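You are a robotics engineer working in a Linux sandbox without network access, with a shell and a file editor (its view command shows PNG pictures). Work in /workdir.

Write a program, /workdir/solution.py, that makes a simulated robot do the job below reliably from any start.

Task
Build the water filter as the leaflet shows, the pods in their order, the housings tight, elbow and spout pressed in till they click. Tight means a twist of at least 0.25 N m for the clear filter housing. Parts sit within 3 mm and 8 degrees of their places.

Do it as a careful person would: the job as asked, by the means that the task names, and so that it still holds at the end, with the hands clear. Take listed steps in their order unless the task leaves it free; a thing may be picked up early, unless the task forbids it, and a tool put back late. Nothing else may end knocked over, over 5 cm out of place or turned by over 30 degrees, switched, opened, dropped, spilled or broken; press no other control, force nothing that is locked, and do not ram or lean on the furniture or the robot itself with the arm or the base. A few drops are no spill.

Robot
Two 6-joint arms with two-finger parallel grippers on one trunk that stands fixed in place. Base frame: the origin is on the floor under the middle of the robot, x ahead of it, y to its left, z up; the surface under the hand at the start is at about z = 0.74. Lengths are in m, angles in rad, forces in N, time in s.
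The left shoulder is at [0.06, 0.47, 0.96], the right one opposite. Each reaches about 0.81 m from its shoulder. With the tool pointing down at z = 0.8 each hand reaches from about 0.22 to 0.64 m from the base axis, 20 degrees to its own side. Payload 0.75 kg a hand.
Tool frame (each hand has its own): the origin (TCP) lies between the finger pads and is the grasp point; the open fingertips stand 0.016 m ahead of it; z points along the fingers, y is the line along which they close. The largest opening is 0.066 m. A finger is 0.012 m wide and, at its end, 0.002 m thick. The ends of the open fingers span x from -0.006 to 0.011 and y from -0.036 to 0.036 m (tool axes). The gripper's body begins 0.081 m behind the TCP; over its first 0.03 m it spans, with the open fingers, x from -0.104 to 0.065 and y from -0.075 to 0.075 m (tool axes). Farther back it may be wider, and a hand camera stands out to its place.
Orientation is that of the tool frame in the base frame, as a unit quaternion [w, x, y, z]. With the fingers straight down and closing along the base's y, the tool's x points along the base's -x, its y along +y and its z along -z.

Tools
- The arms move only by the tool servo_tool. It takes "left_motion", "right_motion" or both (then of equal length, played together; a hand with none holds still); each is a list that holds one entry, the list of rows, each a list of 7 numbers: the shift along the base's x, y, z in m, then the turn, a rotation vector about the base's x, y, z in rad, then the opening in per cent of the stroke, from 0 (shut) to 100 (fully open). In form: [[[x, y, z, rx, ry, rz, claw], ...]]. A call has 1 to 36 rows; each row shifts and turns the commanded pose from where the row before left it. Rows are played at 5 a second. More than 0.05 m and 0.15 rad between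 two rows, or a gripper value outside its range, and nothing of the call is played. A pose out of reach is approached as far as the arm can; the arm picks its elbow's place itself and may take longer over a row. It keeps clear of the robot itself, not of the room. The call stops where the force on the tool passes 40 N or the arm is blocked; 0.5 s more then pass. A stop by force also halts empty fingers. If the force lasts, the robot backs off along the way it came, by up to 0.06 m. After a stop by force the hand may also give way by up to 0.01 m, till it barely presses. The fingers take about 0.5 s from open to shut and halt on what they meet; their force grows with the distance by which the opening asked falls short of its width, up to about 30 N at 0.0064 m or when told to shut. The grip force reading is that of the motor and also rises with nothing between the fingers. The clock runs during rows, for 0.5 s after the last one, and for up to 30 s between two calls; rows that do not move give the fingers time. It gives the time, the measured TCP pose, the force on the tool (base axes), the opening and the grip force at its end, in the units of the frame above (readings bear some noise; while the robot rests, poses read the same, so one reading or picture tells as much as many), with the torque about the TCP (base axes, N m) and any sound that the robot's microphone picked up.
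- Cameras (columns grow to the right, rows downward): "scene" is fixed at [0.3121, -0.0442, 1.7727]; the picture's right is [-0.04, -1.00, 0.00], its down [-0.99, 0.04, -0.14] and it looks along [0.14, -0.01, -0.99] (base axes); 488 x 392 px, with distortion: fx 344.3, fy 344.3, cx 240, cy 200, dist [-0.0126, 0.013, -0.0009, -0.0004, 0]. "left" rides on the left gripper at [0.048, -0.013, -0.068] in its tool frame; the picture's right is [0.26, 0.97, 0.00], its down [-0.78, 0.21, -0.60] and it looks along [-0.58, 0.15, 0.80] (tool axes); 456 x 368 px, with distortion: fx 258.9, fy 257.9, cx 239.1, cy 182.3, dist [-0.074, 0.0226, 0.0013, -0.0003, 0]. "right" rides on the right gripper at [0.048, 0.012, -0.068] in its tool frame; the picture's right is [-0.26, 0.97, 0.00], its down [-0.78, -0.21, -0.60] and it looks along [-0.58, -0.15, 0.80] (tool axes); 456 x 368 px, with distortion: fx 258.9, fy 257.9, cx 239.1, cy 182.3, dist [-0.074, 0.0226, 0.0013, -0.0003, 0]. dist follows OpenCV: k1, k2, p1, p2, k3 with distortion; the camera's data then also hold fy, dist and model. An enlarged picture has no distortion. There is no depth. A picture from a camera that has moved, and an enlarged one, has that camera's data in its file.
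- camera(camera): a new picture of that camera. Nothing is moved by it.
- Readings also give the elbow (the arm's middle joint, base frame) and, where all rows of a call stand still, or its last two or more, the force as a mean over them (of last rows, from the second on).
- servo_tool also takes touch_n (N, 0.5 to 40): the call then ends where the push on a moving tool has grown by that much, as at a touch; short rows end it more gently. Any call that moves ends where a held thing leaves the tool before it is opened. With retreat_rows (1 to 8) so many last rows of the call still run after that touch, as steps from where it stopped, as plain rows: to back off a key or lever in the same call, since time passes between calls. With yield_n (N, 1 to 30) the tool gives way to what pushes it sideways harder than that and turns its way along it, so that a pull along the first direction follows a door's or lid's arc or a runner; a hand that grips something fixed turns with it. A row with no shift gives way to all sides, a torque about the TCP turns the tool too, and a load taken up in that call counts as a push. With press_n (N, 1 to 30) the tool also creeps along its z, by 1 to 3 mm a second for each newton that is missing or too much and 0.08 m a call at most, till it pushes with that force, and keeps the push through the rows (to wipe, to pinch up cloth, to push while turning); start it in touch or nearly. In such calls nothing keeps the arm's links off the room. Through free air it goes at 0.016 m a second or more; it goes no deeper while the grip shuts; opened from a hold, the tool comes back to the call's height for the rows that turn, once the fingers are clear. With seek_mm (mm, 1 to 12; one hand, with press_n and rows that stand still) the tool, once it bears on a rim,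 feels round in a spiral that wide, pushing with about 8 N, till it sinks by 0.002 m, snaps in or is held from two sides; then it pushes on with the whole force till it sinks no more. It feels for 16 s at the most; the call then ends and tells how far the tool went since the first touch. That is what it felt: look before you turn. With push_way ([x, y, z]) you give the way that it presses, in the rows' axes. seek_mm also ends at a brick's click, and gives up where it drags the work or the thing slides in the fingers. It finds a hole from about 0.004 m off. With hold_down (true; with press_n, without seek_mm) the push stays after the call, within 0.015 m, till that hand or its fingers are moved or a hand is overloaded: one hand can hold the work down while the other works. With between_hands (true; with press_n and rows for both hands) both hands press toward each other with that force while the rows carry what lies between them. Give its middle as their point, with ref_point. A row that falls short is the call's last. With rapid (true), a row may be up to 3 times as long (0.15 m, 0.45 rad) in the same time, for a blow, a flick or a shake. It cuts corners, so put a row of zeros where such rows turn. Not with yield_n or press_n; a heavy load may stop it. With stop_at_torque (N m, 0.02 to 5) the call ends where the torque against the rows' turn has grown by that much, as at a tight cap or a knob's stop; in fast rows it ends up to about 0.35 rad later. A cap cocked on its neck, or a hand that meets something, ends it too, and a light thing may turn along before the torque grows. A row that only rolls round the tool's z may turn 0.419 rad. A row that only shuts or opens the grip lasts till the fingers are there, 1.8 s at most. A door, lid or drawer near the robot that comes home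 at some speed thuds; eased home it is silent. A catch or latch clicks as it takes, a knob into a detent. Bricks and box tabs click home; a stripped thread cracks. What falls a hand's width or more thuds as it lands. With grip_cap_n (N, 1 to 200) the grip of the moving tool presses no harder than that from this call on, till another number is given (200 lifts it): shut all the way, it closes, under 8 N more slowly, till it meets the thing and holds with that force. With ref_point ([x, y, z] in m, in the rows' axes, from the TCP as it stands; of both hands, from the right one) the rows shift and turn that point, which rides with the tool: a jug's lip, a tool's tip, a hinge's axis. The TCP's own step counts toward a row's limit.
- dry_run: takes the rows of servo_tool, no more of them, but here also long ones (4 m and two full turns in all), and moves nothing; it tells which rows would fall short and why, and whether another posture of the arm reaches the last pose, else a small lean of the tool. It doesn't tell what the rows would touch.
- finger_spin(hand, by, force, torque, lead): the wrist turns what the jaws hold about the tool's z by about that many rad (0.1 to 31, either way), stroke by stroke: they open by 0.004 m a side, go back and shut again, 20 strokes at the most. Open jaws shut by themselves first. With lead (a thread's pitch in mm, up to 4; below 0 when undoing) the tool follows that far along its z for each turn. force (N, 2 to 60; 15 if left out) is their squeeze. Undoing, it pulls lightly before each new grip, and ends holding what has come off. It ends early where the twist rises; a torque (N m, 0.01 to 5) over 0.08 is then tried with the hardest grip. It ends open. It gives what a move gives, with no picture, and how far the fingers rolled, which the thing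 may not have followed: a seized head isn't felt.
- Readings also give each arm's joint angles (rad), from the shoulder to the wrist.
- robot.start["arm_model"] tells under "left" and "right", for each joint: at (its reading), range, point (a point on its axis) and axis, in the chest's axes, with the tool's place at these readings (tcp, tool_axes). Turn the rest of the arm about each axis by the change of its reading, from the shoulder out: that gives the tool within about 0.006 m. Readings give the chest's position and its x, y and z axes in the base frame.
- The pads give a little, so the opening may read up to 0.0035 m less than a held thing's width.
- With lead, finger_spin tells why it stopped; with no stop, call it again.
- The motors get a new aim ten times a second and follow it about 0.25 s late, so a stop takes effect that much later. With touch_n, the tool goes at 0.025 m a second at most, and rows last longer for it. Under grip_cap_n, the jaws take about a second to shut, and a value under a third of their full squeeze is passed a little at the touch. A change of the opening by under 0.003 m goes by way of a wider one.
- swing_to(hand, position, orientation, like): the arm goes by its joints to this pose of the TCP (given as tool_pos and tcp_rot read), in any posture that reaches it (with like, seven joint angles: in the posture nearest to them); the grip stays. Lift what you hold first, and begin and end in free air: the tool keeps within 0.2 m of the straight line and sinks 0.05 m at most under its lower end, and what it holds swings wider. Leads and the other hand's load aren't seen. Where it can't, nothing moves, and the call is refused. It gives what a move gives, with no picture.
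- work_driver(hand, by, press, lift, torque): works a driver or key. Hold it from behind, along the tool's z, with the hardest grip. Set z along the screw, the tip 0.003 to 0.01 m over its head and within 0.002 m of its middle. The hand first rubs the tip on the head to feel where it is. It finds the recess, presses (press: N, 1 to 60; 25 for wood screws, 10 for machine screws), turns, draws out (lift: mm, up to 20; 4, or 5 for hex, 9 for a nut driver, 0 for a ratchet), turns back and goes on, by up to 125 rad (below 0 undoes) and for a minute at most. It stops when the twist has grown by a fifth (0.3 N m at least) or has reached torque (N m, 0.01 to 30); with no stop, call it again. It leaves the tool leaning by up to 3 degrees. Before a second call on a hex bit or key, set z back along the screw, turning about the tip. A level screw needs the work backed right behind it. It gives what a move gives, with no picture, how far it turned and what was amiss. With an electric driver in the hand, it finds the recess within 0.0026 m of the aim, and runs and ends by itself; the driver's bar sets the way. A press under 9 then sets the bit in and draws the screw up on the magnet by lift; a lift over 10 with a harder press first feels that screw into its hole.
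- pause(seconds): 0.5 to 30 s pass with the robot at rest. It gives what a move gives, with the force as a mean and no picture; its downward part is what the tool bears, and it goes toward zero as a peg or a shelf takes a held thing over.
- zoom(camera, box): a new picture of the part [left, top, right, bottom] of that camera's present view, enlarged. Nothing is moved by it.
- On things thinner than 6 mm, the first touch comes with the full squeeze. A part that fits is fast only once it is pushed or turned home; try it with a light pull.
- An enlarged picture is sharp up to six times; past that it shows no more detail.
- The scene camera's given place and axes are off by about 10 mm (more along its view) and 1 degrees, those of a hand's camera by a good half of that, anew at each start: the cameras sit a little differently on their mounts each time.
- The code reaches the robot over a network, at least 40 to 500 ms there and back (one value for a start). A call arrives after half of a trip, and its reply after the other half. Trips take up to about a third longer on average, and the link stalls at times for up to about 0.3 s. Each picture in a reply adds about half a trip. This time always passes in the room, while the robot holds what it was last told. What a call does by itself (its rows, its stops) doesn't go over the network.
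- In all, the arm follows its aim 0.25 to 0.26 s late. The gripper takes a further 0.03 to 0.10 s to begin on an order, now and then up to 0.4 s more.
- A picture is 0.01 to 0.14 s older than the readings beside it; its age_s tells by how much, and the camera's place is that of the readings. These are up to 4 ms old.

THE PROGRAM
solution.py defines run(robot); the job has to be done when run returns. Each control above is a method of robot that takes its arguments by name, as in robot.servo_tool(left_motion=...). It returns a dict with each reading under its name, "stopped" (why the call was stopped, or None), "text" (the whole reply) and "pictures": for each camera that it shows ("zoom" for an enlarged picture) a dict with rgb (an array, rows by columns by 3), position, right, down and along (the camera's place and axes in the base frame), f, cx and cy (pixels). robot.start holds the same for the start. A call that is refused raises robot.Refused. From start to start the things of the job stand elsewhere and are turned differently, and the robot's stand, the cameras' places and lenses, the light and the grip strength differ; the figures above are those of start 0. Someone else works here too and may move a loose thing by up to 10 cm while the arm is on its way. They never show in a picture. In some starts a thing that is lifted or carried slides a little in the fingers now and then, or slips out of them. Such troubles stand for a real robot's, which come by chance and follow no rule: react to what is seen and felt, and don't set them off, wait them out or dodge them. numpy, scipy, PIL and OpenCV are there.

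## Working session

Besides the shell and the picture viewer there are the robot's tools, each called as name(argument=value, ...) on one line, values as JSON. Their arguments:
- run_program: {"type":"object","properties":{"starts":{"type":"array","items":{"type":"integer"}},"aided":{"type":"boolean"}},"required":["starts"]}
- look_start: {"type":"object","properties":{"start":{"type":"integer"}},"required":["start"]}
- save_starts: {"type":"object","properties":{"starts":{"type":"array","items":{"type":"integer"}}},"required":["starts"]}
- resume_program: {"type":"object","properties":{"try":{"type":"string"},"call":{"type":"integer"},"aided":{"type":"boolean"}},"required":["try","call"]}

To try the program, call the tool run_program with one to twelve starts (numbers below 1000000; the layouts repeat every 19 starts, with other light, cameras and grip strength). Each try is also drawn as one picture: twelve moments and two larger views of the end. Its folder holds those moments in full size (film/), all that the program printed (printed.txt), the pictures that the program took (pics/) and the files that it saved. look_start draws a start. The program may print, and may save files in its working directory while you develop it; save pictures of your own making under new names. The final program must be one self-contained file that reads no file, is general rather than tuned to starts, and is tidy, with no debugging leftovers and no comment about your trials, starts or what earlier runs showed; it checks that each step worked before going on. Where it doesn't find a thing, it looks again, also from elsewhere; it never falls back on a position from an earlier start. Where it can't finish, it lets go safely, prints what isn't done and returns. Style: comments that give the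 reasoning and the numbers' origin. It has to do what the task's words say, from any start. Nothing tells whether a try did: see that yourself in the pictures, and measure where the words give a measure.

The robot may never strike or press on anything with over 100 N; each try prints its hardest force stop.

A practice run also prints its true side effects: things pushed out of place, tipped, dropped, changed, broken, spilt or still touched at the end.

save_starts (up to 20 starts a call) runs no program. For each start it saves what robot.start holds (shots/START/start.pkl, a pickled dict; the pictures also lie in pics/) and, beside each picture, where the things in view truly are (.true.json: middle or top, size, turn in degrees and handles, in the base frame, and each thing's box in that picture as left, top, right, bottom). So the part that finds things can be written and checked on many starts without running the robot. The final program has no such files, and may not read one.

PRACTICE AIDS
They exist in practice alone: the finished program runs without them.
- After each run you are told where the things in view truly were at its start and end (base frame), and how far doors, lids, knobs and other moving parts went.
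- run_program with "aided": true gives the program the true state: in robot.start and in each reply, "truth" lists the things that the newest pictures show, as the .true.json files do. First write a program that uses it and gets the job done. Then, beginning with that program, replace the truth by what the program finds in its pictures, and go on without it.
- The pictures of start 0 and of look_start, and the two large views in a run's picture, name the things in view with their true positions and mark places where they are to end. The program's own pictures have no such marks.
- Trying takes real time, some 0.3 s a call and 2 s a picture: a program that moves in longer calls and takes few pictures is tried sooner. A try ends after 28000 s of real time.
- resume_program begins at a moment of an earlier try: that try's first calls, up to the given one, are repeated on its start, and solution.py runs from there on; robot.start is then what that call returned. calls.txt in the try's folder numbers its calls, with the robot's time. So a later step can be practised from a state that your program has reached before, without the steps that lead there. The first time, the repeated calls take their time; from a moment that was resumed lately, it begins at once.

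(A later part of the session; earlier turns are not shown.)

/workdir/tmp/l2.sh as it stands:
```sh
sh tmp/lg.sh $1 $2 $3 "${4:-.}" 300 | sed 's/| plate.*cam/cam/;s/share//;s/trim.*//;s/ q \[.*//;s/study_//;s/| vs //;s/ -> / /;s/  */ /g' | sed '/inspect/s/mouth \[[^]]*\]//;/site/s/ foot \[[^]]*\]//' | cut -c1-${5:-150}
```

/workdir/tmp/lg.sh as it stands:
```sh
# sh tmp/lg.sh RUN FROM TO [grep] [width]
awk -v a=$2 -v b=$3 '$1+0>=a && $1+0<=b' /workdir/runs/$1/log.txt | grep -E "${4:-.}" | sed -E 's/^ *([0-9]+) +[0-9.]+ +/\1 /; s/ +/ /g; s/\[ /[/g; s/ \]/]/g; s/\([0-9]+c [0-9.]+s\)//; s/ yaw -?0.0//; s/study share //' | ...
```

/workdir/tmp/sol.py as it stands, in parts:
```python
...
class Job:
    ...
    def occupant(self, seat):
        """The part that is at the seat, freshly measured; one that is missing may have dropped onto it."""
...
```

```bash
cd /workdir && cat parts/70_hand.py
```

```text
# ---------------------------------------------------------------- what one hand can do
# For the calibration: bearing from the shoulder (degrees outward), reach, height,
# the spot along the plate that is looked at, and the roll. They spread all six joints.
OUTLOOKS = ((-10, 0.47, 0.98, 0.09, -25), (-30, 0.33, 1.03, 0.06, 25), (-45, 0.48, 1.03, 0.04, 50),
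            (-65, 0.5, 0.99, 0.0, 15), (-55, 0.36, 0.99, 0.06, -30), (-38, 0.54, 0.98, 0.09, -40),
            (-22, 0.54, 0.98, 0.11, -55), (-28, 0.52, 0.97, 0.06, 0), (-10, 0.52, 1.0, 0.09, 15))
HOVER = 7 * MM
PITCH, SCREWED = 2 * MM, 6.6 * MM    # a housing sinks that far with each turn, and in all
THREAD = 1.4 * SCREWED / PITCH * 2 * np.pi
TIGHT = 0.33            # N m: a third more than the task asks


def latched(sounds):
    """A fitting snaps as it goes home and pops if it comes loose again."""
    return sounds[-1:] in (["snap"], ["click"])


class Hand:
    def __init__(self, world, arm):
        self.world, self.arm, self.eye = world, arm, world.eyes[arm]
        self.other = next(eye for eye in world.eyes.values() if eye is not self.eye)
        # What it holds, that part's pose in the tool's frame, its width and the spot of it between the pads.
        self.part = self.hold = self.width = self.spot = None
        self.mishaps = []       # tool poses at which something went wrong
        self.higher = {}        # by kind of part: how much higher to grasp it, going by the grasps that failed

    def obstacles(self, *but):
        return self.world.things(self.part, *but) + self.other.arm.bodies()

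    def travel(self, q):
        load = apply(self.hold, self.part.shape.surface) if self.part else np.zeros((0, 3))
        self.arm.play(self.arm.tour(route(self.arm, q, self.obstacles(), load)))
        if self.part:
            self.part.T = self.arm.tool() @ self.hold

    def lift(self):
        """Goes up till the fingers and their load are free."""
        arm = self.arm
        rise = headroom(Thing(self.part.shape, arm.tool() @ self.hold), self.obstacles()) if self.part else 0.04
        arm.play([raised(arm, arm.goal, height) for height in arm.tool()[2, 3] + rise * eased(int(rise / 0.012) + 2)])

    def park(self):
        """Stands out of the scene camera's way, with the plate in view between the open fingers."""
        arm, plate = self.arm, self.world.plate
        place = np.array([0.33, 0.44 * arm.sign - 0.01, 1.0])
        x, y, _ = (plate.T[:3, 3] if plate else 0.55 * X) - place
        q = arm.joints(shift(place) @ leaning(np.arctan2(y, x), 42 * DEG))
        arm.opening = 0 if self.part else STROKE
        if plate and norm(q - arm.goal) > 0.1:
            self.travel(q)
        if arm.adrift:
            arm.swing(q)
        arm.trim = np.zeros(6)

    def look_out(self, bearing, reach, height, aside, roll):
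        arm = self.arm
        place = arm.shoulder * (1 - Z) + apply(turn(Z, bearing * DEG * arm.sign), reach * X) + height * Z
        x, y, z = apply(self.world.plate.T, aside * arm.sign * Y) - place
        tilt = np.arctan2(np.hypot(x, y), -z) - 14 * DEG
        arm.play(arm.tour(arm.follow([shift(place) @ leaning(np.arctan2(y, x), tilt, roll * DEG * arm.sign)])))

    def calibrate(self):
        arm, world, shots = self.arm, self.world, []
        for outlook in (None, *OUTLOOKS):
            if outlook:
                self.look_out(*outlook)
            shots.append((arm.q, self.eye.snap(), world.blockers(self.eye)))
        if self.eye.calibrate(shots, world.landmarks(), world.things()) > 2:
            raise Setback(f"the {arm.side} arm's pictures disagree")

    # -- looking

    def view(self):
        view = self.world.view(self.eye)
        view.shaded = True
        return view

    def sees(self, part, tilt):
        """Measures a loose part, which may be tilted that much more or less; tells whether it is there."""
        freedom = Freedom(part, 3 * MM, (tilt, tilt, 0.08), shift(part.anchor))
        return fit([freedom], [part], [self.view()], self.world.things())[0] > 0.38

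    def slippage(self, slide=2 * MM, swing=0.06):
        """How the held part may have moved: mostly along the pads, and about the line between them."""
        return Freedom(self.part, (slide, 0.6 * MM, slide), (swing / 3, swing, swing / 3), self.arm.tool() @ shift(PADS))

    def study_load(self, *views):
        """Measures how the part is held; tells whether it was made out."""
        if self.empty():
            raise Setback(f"the {self.part.shape.name} has slipped out")
        part, tool = self.part, self.arm.tool()
        part.T = tool @ shift(-apply(self.hold, self.spot) * Y) @ self.hold     # the fingers centre it
        guesses = [(0, self.slippage()), (0, self.slippage(8 * MM, 0.25)), (-18 * MM, self.slippage(6 * MM, 0.15))]
        seen = best_fit(part, views, self.world.things(), guesses) > 0.35
        if seen:
            self.hold = inv(tool) @ part.T
        part.T = tool @ self.hold
        return seen

    def study_site(self, spot):
        """Measures the plate round a spot, and the held part, with this hand's camera and from the side."""
        world, own, loads = self.world, self.view(), [self.part] if self.part else []
        for part in loads:
            part.T = self.arm.tool() @ self.hold
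        points = np.vstack([spot + 0.02 * spokes(1, 1), *(apply(part.T, part.shape.box) for part in loads)])
        # A fitting's turn shows from above, and it leaves its port in plain sight of this hand's camera.
        fitting = any(part.shape.pointed for part in loads)
        outer = [world.view(camera, around(points)) for camera in [self.other] + [world.camera] * fitting]
        base, others = world.assembly()
        freedoms = [world.register(view, base, others) for view in outer]
        # The plate is taken to be where this arm finds it, so that the arm's small errors drop out.
        whole = Freedom(base, 2 * MM, (0.004, 0.004, 0.012), shift(spot), riders=outer)
        fit([whole], [base, *loads], [own] if fitting else [own, *outer], others)
        if loads and not self.study_load(own, *outer):
            raise Setback(f"the {self.part.shape.name} is not as it was taken")
        freedoms += [self.slippage() for _ in loads]
        if fit([whole, *freedoms], [base, *loads], [own, *outer], others, roam=False)[0] < 0.25:
            raise Setback("the base plate is not where it was")
        before, world.plate.T = world.plate.T, base.T
        world.carry_along(world.plate, before, loads)
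        if loads:
            self.hold = inv(self.arm.tool()) @ self.part.T

    def empty(self):
        return self.part is None or self.arm.width < 0.5 * self.width

    # -- taking up and letting go

    def reach_for(self, part, site, choice, by_plate=False):
        """Brings the open fingers round the part, going by what the hand's camera shows of it, or of the plate."""
        arm = self.arm
        expected = part.T = site.part.T
        arm.opening, site.part = site.grasps.openings[choice], part
        self.travel(arm.follow([site.stops(choice)[1]])[0])
        level = min(abs(abs(tilt) - part.tilt) for tilt in (0, np.pi, *part.shape.rests)) < 0.01
        for _ in range(3):
            at, back, _ = site.stops(choice)
            arm.settle(back, at, 1.3 * MM, 3)
            if by_plate:
                self.study_site(part.anchor)
            else:
                part.T = expected
                if not self.sees(part, 0.012 if level else 0.06):
                    part.T = expected
                    self.world.doubted.append(part)
                    self.world.lose(part)
                    raise Setback(f"the {part.shape.name} is not where it was")
            if norm((site.stops(choice)[0] - at)[:3, 3]) < 2.2 * MM:
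                break
        at = site.stops(choice)[0]
        bite = apply(part.T, part.shape.surface)[:, 2].max() - apply(at, finger_points(arm.width)[0])[:, 2].min()
        # To get a ring that lies flat, the fingertips have to be right down on the ground.
        self.advance(shift((self.higher.get(part.shape, 0) - 3 * MM * (bite < 5 * MM)) * Z) @ at)

    def advance(self, T, speed=0.07):
        """Slides to T, and makes up for what the arm stays short."""
        arm = self.arm
        way = unit((T - arm.tool(arm.goal))[:3, 3])
        arm.slide(T, speed)
        short = (T - arm.tool())[:3, 3] @ way
        if short > 1.3 * MM:
            arm.slide(shift(min(short, 4 * MM) * way) @ T)

    def grasp(self, part, site, choice):
        arm, width = self.arm, site.grasps.widths[choice]
        arm.grip(0)
        if not -4.5 * MM < arm.width - width < 2.5 * MM:     # the pads give, so the opening reads less
            # Stopped wide, the fingertips have caught on something lower down; shut too far, they have passed above.
            higher = self.higher.get(part.shape, 0) + 1.5 * MM * np.sign(arm.width - width)
            self.higher[part.shape] = np.clip(higher, -3 * MM, 3 * MM)
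            arm.grip(site.grasps.openings[choice])
            raise Setback(f"the fingers did not get the {part.shape.name}")
        self.part, self.width, self.spot = part, width, apply(site.grasps.poses[choice], PADS)
        self.hold = inv(arm.tool()) @ part.T

    def pick(self, part, site, choice):
        self.mishaps.append(site.stops(choice)[0])
        self.reach_for(part, site, choice)
        self.grasp(part, site, choice)
        part.holder = None
        self.arm.slide(shift(site.rise * Z) @ self.arm.tool(self.arm.goal))
        self.study_load(self.view())
        self.mishaps.pop()

    def grasps(self):
        return present_grasps(self.part.shape, self.hold, self.width)

    def release(self, holder=None):
        """Takes any push off the part, opens and draws back."""
        arm, part, grasps, tool = self.arm, self.part, self.grasps(), self.arm.tool()
        part.T, part.holder = tool @ self.hold, holder
        if norm((arm.tool(arm.goal) - tool)[:3, 3]) > 4.5 * MM:
            arm.slide(tool)
        self.part = None
        self.world.seen.pop(part, None)
        arm.grip(grasps.openings[0])
        arm.slide(drawn_back(arm.tool(arm.goal), grasps.backs[0]), 0.08)

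    def withdraw(self):
        """Gets the fingers away from whatever they are at."""
        arm = self.arm
        if gaps(apply(arm.tool(), finger_points(arm.width)[0]), self.world.things(), 0.02).min() < 0.015:
            arm.grip(max(arm.opening, arm.width + 0.018))
            try:
                arm.slide(drawn_back(arm.tool(arm.goal), 0.045))
            except Setback:
                self.lift()

    def upright_at(self, T):
        """The tool pose that has the held part at T, up to a turn about the axis of a round one."""
        if not self.part.shape.pointed:
            now = self.arm.tool(self.arm.goal) @ self.hold
            T = pose(rot(arc(now[:3, 2], T[:3, 2])) @ now[:3, :3], T[:3, 3])
        return T @ inv(self.hold)

    def carry(self, sites):
        """Takes the held part to just above the best of the sites; gives its pose there."""
        move = best_site(sites)
        if move is NO_MOVE:
            raise Setback(f"the {self.part.shape.name} cannot be put there as it is held")
        at, _, lifted = move.sites[0].stops(move.choices[0])
        self.travel(self.arm.follow([lifted])[0])
        return at @ self.hold

    def set_down(self, T):
        part = self.part
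        self.study_load(self.view())
        self.arm.settle(self.upright_at(shift(0.012 * Z) @ T), within=2 * MM, tries=2)
        self.arm.slide(self.upright_at(shift(-MM * Z) @ T), 0.03)
        self.release()
        self.world.lose(part)       # it may roll or tip, so it is searched for afresh

    def rake(self, sites, choices):
        """Draws the held tube's end from one site to the other."""
        tools = [site.stops(choice)[0] for site, choice in zip(sites, choices)]
        first, last = (shift((site.part.T - T @ self.hold)[:3, 3]) @ T for site, T in zip(sites, tools))
        self.travel(self.arm.follow([shift(sites[0].rise * Z) @ first])[0])
        self.arm.settle(first, last, 2 * MM, 2)
        self.arm.slide(last, 0.04)
        self.lift()

    # -- putting into place

    def insert(self, seat, yaw):
        """Lowers the held part onto its seat and lets go; tells whether it went in."""
        arm, part = self.arm, self.part
        depth = min(seat.depth - seat.drop, 9 * MM)
        self.study_site(seat.mouth()[:3, 3])
        if part.tilt > 8 * DEG:         # it has swung in the fingers, so the arm's posture must be chosen anew
            return False
        if seat.over:
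            self.line_up(seat, shift((seat.over + HOVER) * Z), 1.8 * MM)
        if part.shape is RING:
            self.hook(seat, depth)
        else:
            self.line_up(seat, shift(HOVER * Z) @ turn(Z, yaw), 1.1 * MM)
            self.advance(self.upright_at(shift(-depth * Z) @ seat.mouth(yaw)), 0.035)
        if not self.entered(seat, depth):
            self.mishaps.append(self.upright_at(seat.foot(yaw)))
            return False
        if seat.depth - seat.drop > depth + MM:
            if seat.column:     # the tube leans in its hole: stand it up first, or it would bind
                arm.slide(self.upright_at(shift((seat.depth - depth - 4 * MM) * Z) @ seat.foot(yaw)))
            self.advance(self.upright_at(shift(seat.drop * Z) @ seat.foot(yaw)), 0.05)
            if part.shape is TUBE and (arm.tool() @ self.hold - seat.foot())[2, 3] > 5 * MM:
                return False    # let go now, it would topple
        miss = (seat.foot() - arm.tool() @ self.hold)[:3, 3]
        if norm(miss) > seat.drop + 0.012:
            raise Setback(f"the {part.shape.name} has gone astray")
        if seat.column and norm(miss[:2]) > 1.5 * MM:     # nothing but the hand centres a stack of pods
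            arm.settle(self.upright_at(shift(2 * MM * Z) @ seat.foot()), within=1.2 * MM, tries=3)
        self.release(self.world.plate)
        return True

    def line_up(self, seat, offset, within):
        """Holds the part at that offset from the mouth, by what the cameras see of the two."""
        for attempt in range(1, 5):
            self.arm.settle(self.upright_at(seat.mouth() @ offset), within=within, tries=4)
            self.study_site(seat.mouth()[:3, 3])
            miss = inv(seat.mouth() @ offset) @ self.part.T
            if norm(miss[:3, 3] * (1, 1, 0.25)) < within * attempt ** 0.3 and miss[2, 2] > np.cos(3 * DEG):
                return

    def hook(self, seat, depth):
        """Slips the ring over its boss.

        Lowered level, a ring that is a millimetre off swivels between the pads and hangs on the rim.
        So its near side is dipped and drawn against the boss, which lets the far side pass.
        """
        ahead = unit(np.cross((inv(seat.mouth()) @ self.arm.tool())[:3, 1], Z))
        first, *rest = (shift(forward * MM * ahead + up * Z) @ turn(np.cross(ahead, Z), dip * DEG) for forward, up, dip in (
            (-4.5, HOVER, 10), (-4.5, -3.5 * MM, 10), (3, -3.5 * MM, 10), (1.5, -depth, 0)))     # mm, m, degrees
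        self.line_up(seat, first, 1.1 * MM)
        for offset in rest:
            self.arm.slide(self.upright_at(seat.mouth() @ offset), 0.035)

    def entered(self, seat, depth):
        """Whether the part has passed the mouth; if it sits on the rim, it is first stirred a little."""
        arm, part = self.arm, self.part

        def sunk():
            return (seat.mouth() - arm.tool() @ self.hold)[2, 3]
        if sunk() < 0.5 * depth:
            centre = arm.tool(arm.goal)
            arm.play(arm.follow([*(shift(4 * MM * spokes(1, 0.5)) @ centre), centre]))
        self.study_site(seat.mouth()[:3, 3])
        enough = depth * (0.3 if part.shape in (RING, HOUSING) else 0.5)    # these slide off the boss's chamfer unaided
        return sunk() > enough and part.tilt < 11 * DEG and norm((part.T - seat.mouth())[:2, 3]) < 6 * MM

    def twist(self, angle, about, step, **options):
        """Turns the tool about the upright line through a point, step radians a row."""
        start = self.arm.tool(self.arm.goal)
        rows = int(abs(angle) / step) + 2
        self.arm.play(self.arm.follow(swivel(start, about, np.outer(np.arange(1, rows + 1) / rows, angle * Z))), **options)

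    def screw(self, part, move, angle, slack):
        """Turns a housing stroke by stroke, till two strokes running have ended at the torque.

        slack is how far it surely runs free. Past that the strokes are slow, since a stop comes late.
        """
        arm, site, choice, turned, stops = self.arm, move.sites[0], move.choices[0], 0, 0
        self.reach_for(part, site, choice, by_plate=True)
        start, axis = site.stops(choice)[0], part.middle
        while turned < THREAD:
            self.grasp(part, site, choice)
            try:
                self.twist(angle, axis, 0.13 if turned - angle < slack and not stops else 0.05, stop_at_torque=TIGHT)
                stops = 0
            except Stopped:
                if "torque" not in str(arm.reply["stopped"]):
                    raise
                stops += 1
            stroke = abs(step_between(start, arm.tool())[5])
            if stops > 1 and stroke < 25 * DEG:
                return self.release(self.world.plate)
            turned, self.part, arm.opening = turned + max(stroke, 25 * DEG), None, STROKE
            way_back = np.outer(np.linspace(-stroke, 0, int(stroke / 0.14) + 2), Z)
            arm.play([arm.goal, arm.goal, *arm.follow(swivel(start, axis, way_back))])
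            if norm((arm.tool() - start)[:3, 3] * (1, 1, 0.5)) > 2.2 * MM:
                arm.settle(start, swivel(start, axis, -0.1 * angle * Z), 1.5 * MM, 2)
        raise Setback("the housing does not get tight")

    def point(self, seat, angle, last):
        """Turns the held fitting in its port; tells whether this last stroke has made it point the right way."""
        arm, part = self.arm, self.part
        arm.slide(shift(3 * MM * Z) @ arm.tool(arm.goal))       # so that it does not snap in on the way
        self.twist(angle, part.T[:3, 3], 0.1)
        for _ in range(3 * last):
            self.study_site(part.anchor)
            if abs(seat.yaw(part.T)) < 3 * DEG:
                return True
            self.twist(-seat.yaw(part.T), part.T[:3, 3], 0.03)
        return False

    def press(self):
        """Pushes straight down, harder and harder, till the held part is heard to snap in, and lets go."""
        arm = self.arm
        rest, give = arm.aim, -arm.jacobian(arm.q)[2] / STIFFNESS
        for force in range(3, 18, 2):     # it takes about 6 N, and the pads slide at about 15
            if not latched(arm.sounds):
                arm.send(np.linspace(arm.aim, rest + force * give, 4)[1:])
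        arm.opening = self.grasps().openings[0]     # shut fingers would draw it out as the push ends
        arm.send(np.linspace(arm.aim, rest, 4))
        self.release(self.world.plate)
```

```bash
cd /workdir && sh tmp/l2.sh 033_start87 575 945 "inspect|straighten|insert|entered|site|screw|fill" 170 | head -60
```

```text
575 site [0.62 0.66] | cap d[-0.5 -0.1 0.] r0.1 tilt 0.7 cam [-3. -0.8 -1.] mouth [-3. 3. 15.8] 
579 site [0.63 0.66] | cap d[0.1 0. -0.1] r0.3 tilt 0.5 cam [-3.1 -1.1 -0.7] mouth [-0.1 -0.2 6.] 
583 site [0.62 0.69] | cap d[-0. 0. 0.1] r0.3 tilt 0.2 cam [-2.6 -1.9 -0.5] mouth [-0.7 0.7 -8.9] 
583 entered True 
589 inspect True [0.78] | cap d[0.3 -0. 0.2] r0.3 tilt 0.5  foot [-0.3 0.5 0.2] 
590 CHECKPOINT fill cap at station 3 real 1965s cpu 162s mem 391MB
590 fill cap at station 3
597 inspect True [0.63] | tube d[0. 0.4 -0.] r0.4 tilt 0.3  foot [0. 0.1 -94.] 
609 insert R cap at station 3 -0.000
611 site [0.6 0.65] | cap d[-0.8 -0.3 0.3] r2.5 tilt 2.8 cam [-2.1 -0.5 0.6] mouth [-2.5 1.1 17.1] 
614 site [0.61 0.64] | cap d[-0. -0.1 -0.] r0.4 tilt 0.6 cam [-2.1 -0.4 0.5] mouth [-0.7 0.2 7.3] 
617 site [0.62 0.6] | cap d[0.2 0.1 -0.1] r0.5 tilt 0.4 cam [-2.1 -1.1 1.] mouth [-0.4 0.6 -8.8] 
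617 entered True 
623 inspect True [0.77] | cap d[0.2 0.4 -0.8] r0.9 tilt 0.8  foot [0.4 1. -0.6] 
623 straighten 
626 inspect True [0.59] | black cartridge d[-0.2 -0.1 0.] r0.0 tilt 0.1  foot [-1.1 0.6 0.] 
627 CHECKPOINT fill housing at station 2 real 2072s cpu 168s mem 391MB
627 fill housing at station 2
643 insert L housing at station 2 -0.000
645 site [0.56 0.75] | housing d[-0. -0.1 -0.1] r0.2 tilt 0.5 cam [-3.8 0.9 0.8] mouth [1.6 1.8 103.] 
649 site [0.57 0.76] | housing d[0. -0.1 -0.] r0.0 tilt 0.3 cam [-4.1 1.3 1.3] mouth [1. -0.8 104.5] 
655 site [0.47 0.69] | housing d[-0. 0.1 -0.1] r0.3 tilt 0.3 cam [-3.5 1.7 1.3] mouth [0.1 1.9 5.2] 
658 site [0.41 0.72] | housing d[0.3 -0.1 0.2] r0.2 tilt 0.5 cam [-2.4 3.1 1.4] mouth [-0.4 -1. 7.8] 
661 site [0.39 0.71] | housing d[0.2 -0.6 -0.4] r0.4 tilt 0.2 cam [-2.6 2.7 1.3] mouth [-0.5 0. -4.5] 
661 entered True 
667 inspect True [0.58] | housing d[-0. -0.1 0.4] r0.8 tilt 0.6  foot [-0.6 0. -0.4] 
667 screw_on housing at station 2 housing@[542. -16. 851.] t1
667 screw R housing@[542. -15. 851.] t0 right c6.3 [housing@[542. -15. 851.] t0 c2.1 hd89 tl40 q[0.6 0.9 0.8 0.7 1.1 -1.2]] [housing@[542. -15. 851.] t0 c1.8 hd-10 tl40 q
672 site [0.56] cam [-2.4 -3.4 -1.1] 
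675 site [0.56] cam [-3. -2.7 -1.1] 
723 inspect True [0.59] | housing d[-0.5 0.4 -1.5] r0.5 tilt 0.5  foot [-0.6 0.4 -6.1] 
723 straighten 
726 inspect True [0.51] | white cartridge d[-0.1 -0. 0.] r0.0 tilt 0.1  foot [-1. -0.8 0.] 
727 CHECKPOINT fill housing at station 1 real 2926s cpu 181s mem 391MB
727 fill housing at station 1
743 insert L housing at station 1 -0.000
745 site [0.41 0.73] | housing d[0.1 -0.2 -0.2] r0.1 tilt 0.3 cam [-6.2 -0.9 -3.4] mouth [-0.6 0.3 106.2] 
749 site [0.41 0.73] | housing d[-0.1 0.1 0.1] r0.0 tilt 0.1 cam [-5.4 1.7 -4.3] mouth [-0.2 0. 102.6] 
753 site [0.56 0.69] | housing d[-0.3 0.1 0.1] r0.2 tilt 0.2 cam [-4.5 1.1 -3.2] mouth [-0.4 -0.1 5.5] 
756 site [0.53 0.67] | housing d[0.1 -0.3 -0.1] r0.2 tilt 0.2 cam [-4. 2.4 -3.8] mouth [-0.1 -0.1 -3.2] 
756 entered True 
762 inspect True [0.61] | housing d[-0.1 0.2 -0.1] r0.5 tilt 0.6  foot [-0.3 0.2 0.4] 
762 screw_on housing at station 1 housing@[543. 75. 850.] t1
762 screw L housing@[543. 75. 850.] t0 left c3.3 [housing@[543. 75. 850.] t0 c1.1 hd10 tl35 q[-0.8 0.9 0.8 0.5 1.2 -1.2]] [housing@[543. 75. 850.] t0 c0.8 hd-90 tl35 q[-0
768 site [0.61] cam [-3.9 0.2 -3.8] 
813 inspect True [0.59] | housing d[-0.4 0.2 -1.5] r0.6 tilt 0.5  foot [-0.4 0.2 -6.2] 
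813 straighten 
816 inspect True [0.54] | purple pod d[-1.1 -0.2 0.] r0.0 tilt 0.1  foot [-0.6 -0.7 0.] 
817 CHECKPOINT fill housing at station 3 real 3810s cpu 196s mem 391MB
817 fill housing at station 3
863 insert R housing at station 3 -0.000
865 site [0.42 0.71] | housing d[-0. 0. -0.1] r0.0 tilt 0.6 cam [-3.7 1. -0.2] mouth [0.2 -2.2 104.7] 
868 site [0.43 0.7] | housing d[0. 0. -0.] r0.0 tilt 0.2 cam [-3.3 0.3 -0.7] mouth [-0.6 0.4 100.] 
872 site [0.44 0.6] | housing d[-0.1 -0.1 0.] r0.2 tilt 0.4 cam [-3.5 0.2 0.5] mouth [-0.8 -0.2 5.4] 
876 site [0.46 0.58] | housing d[-0.4 -0.1 0.1] r0.3 tilt 0.2 cam [-3.2 -0. 0.6] mouth [0.2 -1. -3.4] 
876 entered True 
882 inspect True [0.58] | housing d[-0.4 0.6 0.2] r0.3 tilt 0.4  foot [-0.2 -0.5 0.5] 
882 screw_on housing at station 3 housing@[542. -105. 849.] t0
882 screw R housing@[542. -104. 849.] t0 right c3.8 [housing@[542. -104. 849.] t0 c0.9 hd99 tl25 q[0.5 0.9 0.8 0.4 1.3 -1.3]] [housing@[542. -104. 849.] t0 c1.3 hd-20 tl2
888 site [0.47] cam [-1.8 0.1 1.] 
```

```bash
cd /workdir && sh tmp/l2.sh 033_start81 474 700 "inspect|insert|entered|fill" 170 | head -40; echo; sh tmp/l2.sh 033_start88 508 930 "inspect|entered|fill|PRINT" 170 | head -50; echo;  sh tmp/l2.sh 033_start84 230 500 "inspect|entered|fill|PRINT" 170 | head -30
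```

```text
476 fill purple pod at station 3
479 inspect True [0.41] | purple pod d[0.2 -0.6 -20.2] r0.6 tilt 0.6  foot [0.2 -0.5 -20.2] 
486 inspect True [0.73] | tube d[0. 0.7 0.] r0.6 tilt 0.3  foot [0. 0.1 -74.] 
494 insert R purple pod at station 3 0.000
507 entered True 
516 inspect True [0.41] | purple pod d[0.4 0.5 -22.7] r0.6 tilt 0.8  foot [-0.1 0.1 -20.2] 
523 inspect True [0.7] | tube d[0.1 0.8 0.] r0.8 tilt 0.4  foot [0. 0.1 -74.] 
531 insert R purple pod at station 3 0.000
544 entered True 
553 inspect True [0.4] | purple pod d[2.1 0.7 -18.4] r0.5 tilt 0.5  foot [1.3 0.6 -20.2] 
560 inspect True [0.71] | tube d[-0.1 0.6 -0.] r0.6 tilt 0.3  foot [0. 0.1 -74.] 
569 insert R purple pod at station 3 0.000
581 entered True 
589 inspect True [0.4] | purple pod d[-0.3 -0. -22.] r0.5 tilt 0.6  foot [-0.6 -0.1 -20.3] 
596 inspect True [0.71] | tube d[0.2 0.5 -0.1] r0.5 tilt 0.5  foot [0. 0.1 -74.1] 
605 insert R purple pod at station 3 0.000
615 entered True 
626 inspect True [0.41] | purple pod d[-0.1 0.2 -23.8] r0.5 tilt 0.8  foot [0.5 -0. -20.3] 
633 inspect True [0.71] | tube d[0.1 0.6 -0.1] r0.5 tilt 0.5  foot [0. 0.1 -74.1] 
641 insert R purple pod at station 3 0.000
650 entered True 
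658 inspect False [0.39] | purple pod d[0.1 -0.2 -21.4] r1.0 tilt 1.0  foot [-0.2 0.5 -20.2] 
673 inspect True [0.72] | tube d[0. 0.8 -0.] r0.7 tilt 0.4  foot [0. 0.2 -74.] 
685 insert R purple pod at station 3 -0.000
693 entered True 

508 PRINT setback: the purple pod is not where it was
509 fill purple pod at station 3
512 inspect True [0.41] | purple pod d[-0.2 0.4 -20.2] r0.9 tilt 0.9  foot [-0.1 0.4 -20.2] 
519 inspect True [0.74] | tube d[0.2 -0. -0.] r0.3 tilt 0.4  foot [-0. -0. -74.] 
539 entered True 
549 inspect True [0.4] | purple pod d[0.8 0.7 -22.8] r1.1 tilt 1.2  foot [0.2 0.4 -20.2] 
556 inspect True [0.73] | tube d[0.4 -0.4 -0.1] r0.6 tilt 0.4  foot [0. -0.1 -74.1] 
575 entered True 
583 inspect True [0.4] | purple pod d[0.5 -0.1 -21.] r0.4 tilt 0.3  foot [-0.1 0.9 -20.2] 
590 inspect True [0.73] | tube d[0.3 -0.3 -0.1] r0.4 tilt 0.3  foot [0. -0.1 -74.1] 
613 entered True 
622 inspect True [0.41] | purple pod d[0.3 0.3 -21.7] r0.5 tilt 0.6  foot [0.2 1.1 -20.3] 
629 inspect True [0.73] | tube d[0.1 -0.1 -0.] r0.1 tilt 0.3  foot [-0. -0. -74.] 
652 entered True 
661 inspect True [0.41] | purple pod d[1. 0.5 -18.7] r0.6 tilt 0.5  foot [-0. 0.7 -20.2] 
668 inspect True [0.73] | tube d[0.2 -0.2 -0.1] r0.3 tilt 0.3  foot [-0. -0. -74.1] 
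689 entered True 
697 inspect True [0.41] | purple pod d[2.1 -0.9 -20.2] r0.2 tilt 0.3  foot [1.2 -0.3 -20.1] 
704 inspect True [0.71] | tube d[0.3 -0.3 0.1] r0.4 tilt 0.3  foot [-0. -0.1 -73.9] 
731 entered True 
739 inspect True [0.42] | purple pod d[1.5 0.4 -21.8] r0.6 tilt 0.3  foot [0.6 1. -20.1] 
746 inspect True [0.73] | tube d[0.3 -0.4 -0.1] r0.5 tilt 0.2  foot [0. -0. -74.1] 
751 PRINT setback: the purple pod is not where it was
752 fill purple pod at station 3
755 inspect True [0.4] | purple pod d[0.4 0.7 -20.2] r0.4 tilt 0.4  foot [0.4 0.7 -20.2] 
762 inspect True [0.72] | tube d[0.2 -0.3 -0.] r0.4 tilt 0.2  foot [0. -0. -74.] 
766 PRINT setback: the purple pod is not where it was
767 fill purple pod at station 3
770 inspect True [0.41] | purple pod d[0.4 0.7 -20.2] r0.5 tilt 0.5  foot [0.4 0.6 -20.2] 
777 inspect True [0.73] | tube d[0.2 -0.4 -0.1] r0.4 tilt 0.2  foot [-0. -0. -74.1] 
803 entered True 
812 inspect True [0.41] | purple pod d[0.4 -0.1 -20.5] r0.7 tilt 1.0  foot [1.7 -0.1 -20.3] 
819 inspect True [0.72] | tube d[0.9 -0.3 0.] r0.9 tilt 0.8  foot [0.1 -0.1 -74.] 
840 entered True 
849 inspect True [0.41] | purple pod d[0.5 -0.4 -22.4] r0.7 tilt 0.8  foot [1.1 0.4 -20.2] 
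856 inspect True [0.73] | tube d[0.7 -0. -0.1] r0.6 tilt 0.7  foot [0.1 -0. -74.1] 
874 entered True 
882 inspect False [0.4] | purple pod d[-1.5 -0.6 -19.2] r1.0 tilt 0.9  foot [-0. -0.1 -20.2] 
897 inspect True [0.73] | tube d[0.1 -0.3 0.1] r0.3 tilt 0.2  foot [-0. -0.1 -73.9] 
915 entered True 
925 inspect True [0.75] | purple pod d[0.2 -0. -0.1] r0.6 tilt 0.2  foot [-0.7 -0.7 -0.3] 
926 CHECKPOINT fill cap at station 1 real 2798s cpu 238s mem 396MB
926 fill cap at station 1

230 CHECKPOINT fill tube at station 2 real 916s cpu 104s mem 392MB
230 fill tube at station 2
263 entered True 
270 inspect True [0.67] | tube d[-0.4 0.8 2.8] r0.8 tilt 0.8  foot [-0.2 -0.2 3.] 
297 entered True 
304 inspect True [0.66] | tube d[-0.9 0.6 2.3] r0.7 tilt 0.9  foot [-0.3 -0.2 2.4] 
336 entered True 
344 inspect True [0.67] | tube d[-1.1 0.8 0.9] r1.0 tilt 0.8  foot [-0.1 -0.4 2.9] 
368 entered True 
375 inspect True [0.67] | tube d[-0.4 0.8 1.7] r1.1 tilt 0.6  foot [-0.6 -0.3 2.8] 
412 entered True 
420 inspect True [0.68] | tube d[0.6 1.6 1.] r1.0 tilt 0.7  foot [0.1 -0.5 2.5] 
447 entered True 
454 inspect True [0.65] | tube d[-0.4 0.9 2.5] r0.9 tilt 0.8  foot [-0.6 -0.6 2.5] 
479 entered True 
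487 inspect True [0.68] | tube d[-0.5 -0.1 0.5] r1.1 tilt 0.8  foot [-0.4 -0.2 0.1] 
488 CHECKPOINT fill tube at station 3 real 1631s cpu 137s mem 392MB
488 fill tube at station 3
```

```bash
cd /workdir
sh tmp/l2.sh 033_start87 863 936 "." 170 | head -70; cat tmp/row.py; ls runs/033_start87/v | grep -E "^0(8[6-9]|9[0-4]).*jpg" | tr '\n' ' '
```

```text
863 travel off [-0.4 -1. -1.1] 0.8deg
863 insert R housing at station 3 -0.000
865 site [0.42 0.71] | housing d[-0. 0. -0.1] r0.0 tilt 0.6 cam [-3.7 1. -0.2] mouth [0.2 -2.2 104.7] 
866 settle off [-0.4 -0. -3.] 0.7deg 
868 site [0.43 0.7] | housing d[0. 0. -0.] r0.0 tilt 0.2 cam [-3.3 0.3 -0.7] mouth [-0.6 0.4 100.] 
870 settle off [-0.2 0.4 -1.] 0.2deg 
872 site [0.44 0.6] | housing d[-0.1 -0.1 0.] r0.2 tilt 0.4 cam [-3.5 0.2 0.5] mouth [-0.8 -0.2 5.4] 
874 advance off [0.9 -0.9 0.7] 0.2deg F [1. 1.1 8.4] 
876 site [0.46 0.58] | housing d[-0.4 -0.1 0.1] r0.3 tilt 0.2 cam [-3.2 -0. 0.6] mouth [0.2 -1. -3.4] 
876 entered True 
876 release R base plate@[543. -15. 774.] t0
877 grip w 65.9 
879 travel off [-0.5 -1.3 4.3] 1.4deg
879 lose housing@[542. -106. 849.] t0
882 inspect True [0.58] | housing d[-0.4 0.6 0.2] r0.3 tilt 0.4  foot [-0.2 -0.5 0.5] 
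882 screw_on housing at station 3 housing@[542. -105. 849.] t0
882 stroke right c3.8 [housing@[542. -104. 849.] t0 c0.9 hd99 tl25 q[0.5 0.9 0.8 0.4 1.3 -1.3]] [housing@[542. -104. 849.] t0 c1.3 hd-20 tl25 q[0.8 0.8 0.9 -0.4 1.2 1.3]]
882 screw R housing@[542. -104. 849.] t0 right c3.8 [housing@[542. -104. 849.] t0 c0.9 hd99 tl25 q[0.5 0.9 0.8 0.4 1.3 -1.3]] [housing@[542. -104. 849.] t0 c1.3 hd-20 tl2
882 reach_for R housing@[542. -104. 849.] t0 
883 travel off [-1.5 -1.3 -4.6] 0.4deg
886 settle off [1.3 0.2 3.] 0.6deg 
888 site [0.47] cam [-1.8 0.1 1.] 
890 advance off [-2. 0.3 -2.] 0.4deg F [-3.9 -3. 1.4] 
891 grip w 54.6 
892 twist -119 off [0.5 -0.1 -0.7] 0.4deg Mz 0.13 F [-4.4 -4.8 -3.2] 
894 grip w 55.0 
895 twist -119 off [1.2 -0.1 1.1] 0.3deg Mz 0.14 F [-6.4 -7.5 0.2] 
897 grip w 55.2 
898 twist -119 off [1.5 -0.5 0.7] 0.3deg Mz 0.12 F [-5.6 -7.1 0.1] 
900 grip w 54.6 
901 twist -119 off [1.5 -0.5 0.3] 0.3deg Mz 0.09 F [-4.4 -5.8 -0.1] 
903 grip w 54.8 
904 twist -119 off [1.9 -0.5 0.5] 0.4deg Mz 0.06 F [-6.2 -6.5 0.6] 
906 grip w 55.2 
907 twist -119 off [2.5 -0.8 1.3] 0.5deg Mz 0.08 F [-6.9 -7.3 -0.5] 
909 grip w 54.6 
910 twist -119 off [2. -0.8 0.5] 0.7deg Mz 0.11 F [-6.3 -7.5 -0.1] 
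913 settle off [-0. -0.5 0.5] 0.2deg 
914 grip w 54.8 
915 twist -119 off [1. -0.4 -0.8] 0.5deg Mz 0.13 F [-7.5 -6.3 -0.1] 
917 grip w 55.2 
919 twist -119 off [0.4 -0.4 -1.1] 0.4deg Mz 0.09 F [-5.3 -6.9 1.5] 
921 grip w 54.8 
922 STOP servo_tool stopped in row 5 (right hand): the torque grew by the amount asked; the commanded pose is now the measured one | time_s: 1662.4 left_tool_pos: [0.3313
924 grip w 54.8 
925 STOP servo_tool stopped in row 3 (right hand): the torque grew by the amount asked; the commanded pose is now the measured one | time_s: 1667.8 left_tool_pos: [0.3313
925 release R base plate@[544. -15. 774.] t0
926 grip w 65.9 
928 travel off [-1.8 0.8 5.] 1.5deg
932 inspect True [0.59] | housing d[-0.2 -0.2 -1.3] r0.5 tilt 0.4  foot [-0.2 -0.2 -6.] 
933 CHECKPOINT fill elbow real 4834s cpu 219s mem 391MB
933 fill elbow
"""python tmp/row.py SCALE RUN:call,call/call,call ... -> tmp/a.png (rows split by /)"""
import sys,cv2,numpy as np,glob
rows=[[]];run=None
for a in sys.argv[2:]:
    if a=='/':rows.append([]);continue
    if ':' in a:run,a=a.split(':')
    for c in a.split(','):
        n=c if c[0]=='s' else c.zfill(4+c.endswith('c'))
        i=cv2.imread(f'/workdir/runs/{run}/v/{n}.jpg');rows[-1].append(cv2.resize(i,(i.shape[1]*399//i.shape[0],399),interpolation=cv2.INTER_AREA))
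rows=[np.hstack(r) for r in rows];w=max(r.shape[1] for r in rows);s=float(sys.argv[1])
cv2.imwrite('/workdir/tmp/a.png',cv2.resize(np.vstack([np.pad(r,((0,0),(0,w-r.shape[1]),(0,0))) for r in rows]),None,fx=s,fy=s,interpolation=cv2.INTER_AREA))
0862.jpg 0865.jpg 0868.jpg 0872.jpg 0876.jpg 0882.jpg 0888.jpg 0932.jpg 0942.jpg 0945.jpg 0949.jpg 
```

```bash
cd /workdir && cat parts/50_world.py
```

```text
# ---------------------------------------------------------------- what is where

class Part(Thing):
    def __init__(self, kind, T, holder=None):
        super().__init__(kind, T)
        self.holder = holder    # the rack, bar or plate that it sits in, if any
        self.done = False

    @property
    def anchor(self):
        return apply(self.T, self.shape.anchor)

    @property
    def tilt(self):
        return angle_between(self.T[:3, 2], Z)


def sweep(shape, view, families, keep=12):
    """The best few poses of each family (one orientation, many places) with their scores, best first."""
    found = []
    for poses in families:
        outline = Outline(Thing(shape, pose(poses[0, :3, :3], poses[:, :3, 3].mean(0))), view, most=70)
        scores = outline.coarse(inv(view.T) @ poses, 4) / (len(outline.edges) + 6)
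        good = np.flatnonzero(scores >= 0.5 * scores.max())
        found += [(scores[k], poses[k].copy()) for k in good[peaks(scores[good], poses[good, :2, 3], 0.024, keep)]]
    return sorted(found, key=lambda pair: -pair[0])


class World:
    """All that is on the table, as last seen."""

    def __init__(self, robot, arms):
        self.arms, self.camera = arms, Camera(robot, "scene")
        self.eyes = {arm: Camera(robot, arm.side, arm) for arm in arms}
        self.fixtures, self.parts, self.missing = [], [], []
        self.seen = {}          # how well each thing first showed from above
        self.doubted = []       # parts that a hand came for in vain
        self.plate = self.board = self.last_view = None

    def things(self, *but):
        return [thing for thing in self.fixtures + self.parts if thing not in but]

    def blockers(self, camera):
        """What of the robot may be in a camera's way: of its own arm, only the fingers."""
        return [body for arm in self.arms for body in arm.bodies()[:2 if arm is camera.arm else None]]

    def view(self, camera, points=None, tiles=1):
        pictures = [camera.snap()] if points is None else camera.enlarge(points, tiles)
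        return View(pictures, camera.pose(), camera.white, self.blockers(camera))

    def area(self, spacing):
        """Spots all over the board and the strip of table round it."""
        return apply(self.board.T, grid(np.arange(-0.216, 0.34, spacing), np.arange(-0.396, 0.4, spacing), [0]))

    def locate(self, shape, view, spots, swing):
        """Finds a level thing that faces the robot to within 0.4 rad."""
        families = (shift(spots) @ turn(Z, yaw) for yaw in np.arange(-0.4, 0.41, swing))
        holders = [thing.T[:3, 3] for thing in self.fixtures if thing.shape in (RACK, BAR)]
        tried = [(score, Thing(shape, T)) for score, T in sweep(shape, view, families, 4)
                 if all(norm(T[:3, 3] - place) > 0.03 for place in holders)][:8]
        # The fit judges only what is in the picture, the sweep's score the whole outline.
        merits = [score + fit([flat(thing, 4 * MM, swing / 2)], [thing], [view])[0] for score, thing in tried]
        if max(merits, default=0) < 0.6:
            raise Setback(f"the {shape.name} is not to be seen")
        return tried[int(np.argmax(merits))][1]

    def range_camera(self, view, things, doubt):
        """The scene camera is not quite where it says; level things of known size tell where.

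        A fit from the wrong distance sticks to one end of a thing, so several distances are tried.
        """
        poses, outcomes = [mover.T for mover in (view, *things)], []
        for step in np.outer(np.linspace(-doubt, doubt, 7), unit(view.T[:3, 3] - self.plate.T[:3, 3])):
            for mover, T in zip((view, *things), (shift(step) @ poses[0], *poses[1:])):
                mover.T = T
            for _ in range(2):
                freedoms = [Freedom(view, 0.012, 0.013), *(flat(thing, 3 * MM, 0.01) for thing in things)]
                shares = fit(freedoms, things, [view], roam=False)
            outcomes.append((sum(shares), [mover.T for mover in (view, *things)]))
        for mover, T in zip((view, *things), max(outcomes, key=lambda outcome: outcome[0])[1]):
            mover.T = T
        self.camera.mount = view.T

    def take_stock(self):
        """The first look: the plate fixes the frame, and all else is found round it."""
        reach = grid(np.arange(0.25, 0.8, 0.008), np.arange(-0.45, 0.45, 0.008), [PLATE_TOP])
        view, self.fixtures, self.parts = self.view(self.camera), [], []
        plate = self.plate = self.locate(PLATE, view, reach, 0.05)
        self.range_camera(view, [plate], 0.045)
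        # The board's ends hardly show against the table, but the plate lies about midway between them.
        under = apply(plate.T, grid(np.arange(-0.125, 0.13, 0.005), np.arange(-0.02, 0.021, 0.005), [PLATE.low[2]]))
        board = self.board = self.locate(BOARD, view, under, 0.03)
        view = self.view(self.camera, self.area(0.03), 2)
        self.range_camera(view, [plate, board], 0.024)
        self.camera.white = whitest(view.pictures)
        behind = apply(plate.T, grid(np.arange(0.07, 0.35, 0.005), np.arange(-0.2, 0.2, 0.005), [-0.04]))
        leaflet = self.locate(Shape(LEAFLET.name, LEAFLET.solids + PRINT, 0.05), view, behind, 0.025)
        self.fixtures = [plate, board, Thing(LEAFLET, leaflet.T), Thing(TRUNK, np.eye(4)),
                         *(Thing(shape, board.T) for shape in (TABLE, WALL, CLUTTER))]
        for shape, contents in HOLDERS:
            solids = shape.solids + [solid.moved(T) for kind, T in contents for solid in kind.solids]
            holder = Thing(shape, self.locate(Shape(shape.name, solids), view, self.area(0.006), 0.1).T)
            self.fixtures.append(holder)
            self.parts += [Part(kind, holder.T @ T, holder) for kind, T in contents]
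        self.missing = [*PODS, *[CAP] * 3, *CARTRIDGES[::-1], *[HOUSING] * 3]

    def landmarks(self):
        return [thing for thing in self.things() if thing.shape in (PLATE, BOARD, RING, RACK, BAR)]

    def assembly(self, *but):
        """The plate with what has been built on it, as one landmark; and all other things."""
        built = [part for part in self.parts if part.done and part not in but]
        # The many faint edges inside a housing would outvote the clear ones round it.
        for housing in [part for part in built if part.shape is HOUSING]:
            built = [part for part in built if part.shape in (RING, HOUSING) or norm((part.T - housing.T)[:2, 3]) > 0.02]
        solids = [solid.moved(inv(self.plate.T) @ part.T) for part in built for solid in part.shape.solids if solid.opaque]
        return Thing(Shape(PLATE.name, PLATE.solids + solids, 0.05), self.plate.T), self.things(self.plate, *built)

    @staticmethod
    def register(view, base, others):
        """Corrects a distant camera's place by the plate; gives that camera's freedom."""
        freedom = Freedom(view, 3.5 * MM, (0.005, 0.005, 0.02), shift(base.T[:3, 3]))
        if fit([freedom], [base], [view], others)[0] < 0.3:     # too little of it is in sight
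            freedom.use(np.zeros(6))
        return freedom

    def inspect(self, part, freedom=None):
        """Measures a part on the plate with all three cameras, the hands parked; tells whether it is there."""
        base, others = self.assembly(part)
        points = around(apply(part.T, part.shape.box))
        views = [self.view(camera, points) for camera in (self.camera, *self.eyes.values())]
        for view in views:
            self.register(view, base, [part, *others])
        if freedom:
            return fit([freedom], [part], views, [base, *others])[0] > 0.4
        size = norm(part.shape.high - part.shape.middle)
        guesses = [(0, Freedom(part, (side, side, up), 2 * side / size, shift(part.anchor)))
                   for side, up in ((2 * MM, 3 * MM), (5 * MM, 15 * MM))]
        return best_fit(part, views, [base, *others], guesses) > 0.4

    def carry_along(self, holder, before, but=()):
        """Moves the parts in a holder as the holder has moved."""
        for part in self.parts:
            if part.holder is holder and part not in but:
                part.T = holder.T @ inv(before) @ part.T

    def survey(self, side_views=()):
        """Checks from above that all is still where it was, and searches for what is not."""
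        view = self.view(self.camera, self.area(0.03), 2)
        for thing in self.things():
            if thing.shape in (PLATE, RACK, BAR):
                before = thing.T
                if thing is self.plate:     # a hand's camera leaves it with that arm's small errors
                    thing.T = swivel(shift((PLATE_TOP - before[2, 3]) * Z) @ before, before[:3, 3], arc(before[:3, 2], Z))
                if not self.still_there(thing, view, flat(thing, 2 * MM, 0.015)):
                    fit([flat(thing, 0.04, 0.15)], [thing], [view], self.things())
                self.carry_along(thing, before)
        for part in [part for part in self.parts if part.holder is not self.plate]:
            if not self.still_there(part, view, flat(part, 2 * MM, 0.06)):
                self.lose(part)
        if self.missing:
            views = [view] + [self.view(eye, self.area(0.03), 2) for eye in self.eyes.values()] + list(side_views)
            for side_view in views[1:]:
                fit([Freedom(side_view, 2 * MM, 0.005)], self.landmarks(), [side_view], self.things())
            self.find_missing(views)
        if not self.missing:
            self.last_view = view

    def find_missing(self, views):
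        # What has fallen or been moved shows as new edges, so those are searched first. The plain
        # cases, which may be what hides the others, are taken at once; the doubtful ones at the end.
        found = []
        for hints in [views[0].news(self.last_view) if self.last_view else views[0], *views]:
            for kind in dict.fromkeys(self.missing):
                found += self.search(kind, views, hints)
        self.accept(found, 0.43)

    def still_there(self, thing, view, freedom):
        share = fit([freedom], [thing], [view], self.things())[0]
        return share > 0.7 * self.seen.setdefault(thing, share)

    def add(self, part):
        self.missing.remove(part.shape)
        self.parts.append(part)

    def lose(self, part):
        self.parts.remove(part)
        self.missing.append(part.shape)

    def ground(self, spots):
        """The height of the fixtures at each spot."""
        levels = np.arange(TABLE_TOP, PLATE_TOP + 0.02, 2 * MM)
        points = (spots[:, None] * (1 - Z) + (levels[:, None] - MM) * Z).reshape(-1, 3)
        solid = (gaps(points, self.fixtures) < 0).reshape(len(spots), -1)
        return np.where(solid, levels, TABLE_TOP).max(1)

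    def search(self, kind, views, hints):
        """Looks everywhere for the missing parts of a kind: standing, lying or propped on something."""
        spots, tried, found = self.area(0.006), [], []
        spots[:, 2] = self.ground(spots)
        yaws = np.linspace(0, 2 * np.pi, 24 if kind.length > 0.04 else 8, endpoint=False)
        # The plate's many edges would crowd out all else, so the spots on top of things have a turn of their own.
        for high, tilt in product((False, True), dict.fromkeys((*kind.rests, 0, 30 * DEG, 52 * DEG))):
            if kind not in self.missing:
                break
            free = spots[((spots[:, 2] > BOARD_TOP + 0.012) == high) & (gaps(spots + 0.012 * Z, self.things()) > 3 * MM)]
            turns = turn(Z, yaws if abs(np.sin(tilt)) > 0.01 or kind.pointed else [0]) @ turn(X, tilt)
            ranked = sweep(kind, hints, (shift(free) @ resting(kind, R) for R in turns), 6)
            most = len(tried) + 2 + (0 if high else 3 * self.missing.count(kind))
            for score, T in ranked:
                part = Part(kind, T)
                if score < max(0.3, 0.6 * ranked[0][0]) or len(tried) == most:
                    break
                alike = [other.T[:3, 2] @ T[:3, 2] for other in tried if norm(part.middle - other.middle) < 0.02]
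                if max(alike, default=0) < 0.9 and self.sunk(part) < 9 * MM:
                    tried.append(Part(kind, T))
                    found.append((self.weigh(part, views), part))
            self.accept(found, 0.66)
        self.accept(found, 0.55)
        return found

    def accept(self, found, enough):
        for share, part in sorted(found, key=lambda pair: -pair[0]):
            share -= 0.08 * sum(norm(part.middle - other.middle) < 0.01 for other in self.doubted)
            apart = all(norm(part.middle - other.middle) > 0.02 for other in self.parts)
            # A boss looks like a housing's collar.
            boss = part.shape is HOUSING and norm(apply(self.plate.T, MM * np.outer(STATIONS, Y)) - part.anchor).min() < 0.02
            if part.shape in self.missing and share > enough and apart and not boss and self.sunk(part) < 5 * MM:
                if part.shape.two_ended and part.T[:3, 2] @ (Z + 0.2 * X) < 0:
                    part.T = swivel(part.T, part.middle, np.pi * part.T[:3, 0])
                self.add(part)

    def sunk(self, part):
        """How deep the part would stick in other things."""
        return -gaps(apply(part.T, part.shape.surface), self.things(part)).min()

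    def weigh(self, part, views):
        """Refines a guess at a loose part and tells how credible it is."""
        things = self.things()
        if fit([Freedom(part, (3 * MM, 3 * MM, MM), 0.15, shift(part.anchor))], [part], views[:1], things)[0] < 0.3:
            return 0
        share = fit([Freedom(part, (2 * MM, 2 * MM, 6 * MM), 0.15, shift(part.anchor))], [part], views, things)[0]
        outcomes = [(share - 0.2 * (not self.propped(part)), part.T)]
        ups = turn(X, part.shape.rests)[:, 2, :3]
        if not part.shape.pointed:
            ups = ups @ turn(Z, np.arctan2(part.T[2, 0], part.T[2, 1]))[:3, :3]
        tip = min((arc(part.T[:3, :3] @ up, Z) for up in ups), key=norm)
        if norm(tip) < 0.3:     # it may well lie flat
            part.T = swivel(part.T, part.anchor, tip)
            part.T = shift((self.ground(part.middle[None])[0] - apply(part.T, part.shape.surface)[:, 2].min()) * Z) @ part.T
            outcomes.append((fit([flat(part, 2 * MM, 0.05)], [part], views, things)[0] + 0.05, part.T))
        share, part.T = max(outcomes, key=lambda pair: pair[0])
        return share

    def propped(self, part):
        """Whether it touches something well above its lowest point."""
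        surface = apply(part.T, part.shape.surface)
        return gaps(surface[surface[:, 2] > surface[:, 2].min() + 7 * MM], self.things(part)).min(initial=1) < 4 * MM


def around(points):
    """Points that span the given ones with a margin, and the plate below them."""
    below = np.mean(points, 0) * (1 - Z) + PLATE_TOP * Z
    cube = grid(*[(-1, 1)] * 3)
    return np.vstack([below + 0.04 * cube, *(point + 0.015 * cube for point in points)])


def resting(kind, R):
    """The pose with orientation R whose middle is over the origin and whose lowest point is level with it."""
    return shift(-apply(R, kind.middle) * (1 - Z) - apply(R, kind.surface)[:, 2].min() * Z) @ R
```

```bash
cd /workdir && python tmp/row.py 1.0 033_start87:0816 / 0882 / 0932
```

```text
(no output)
```

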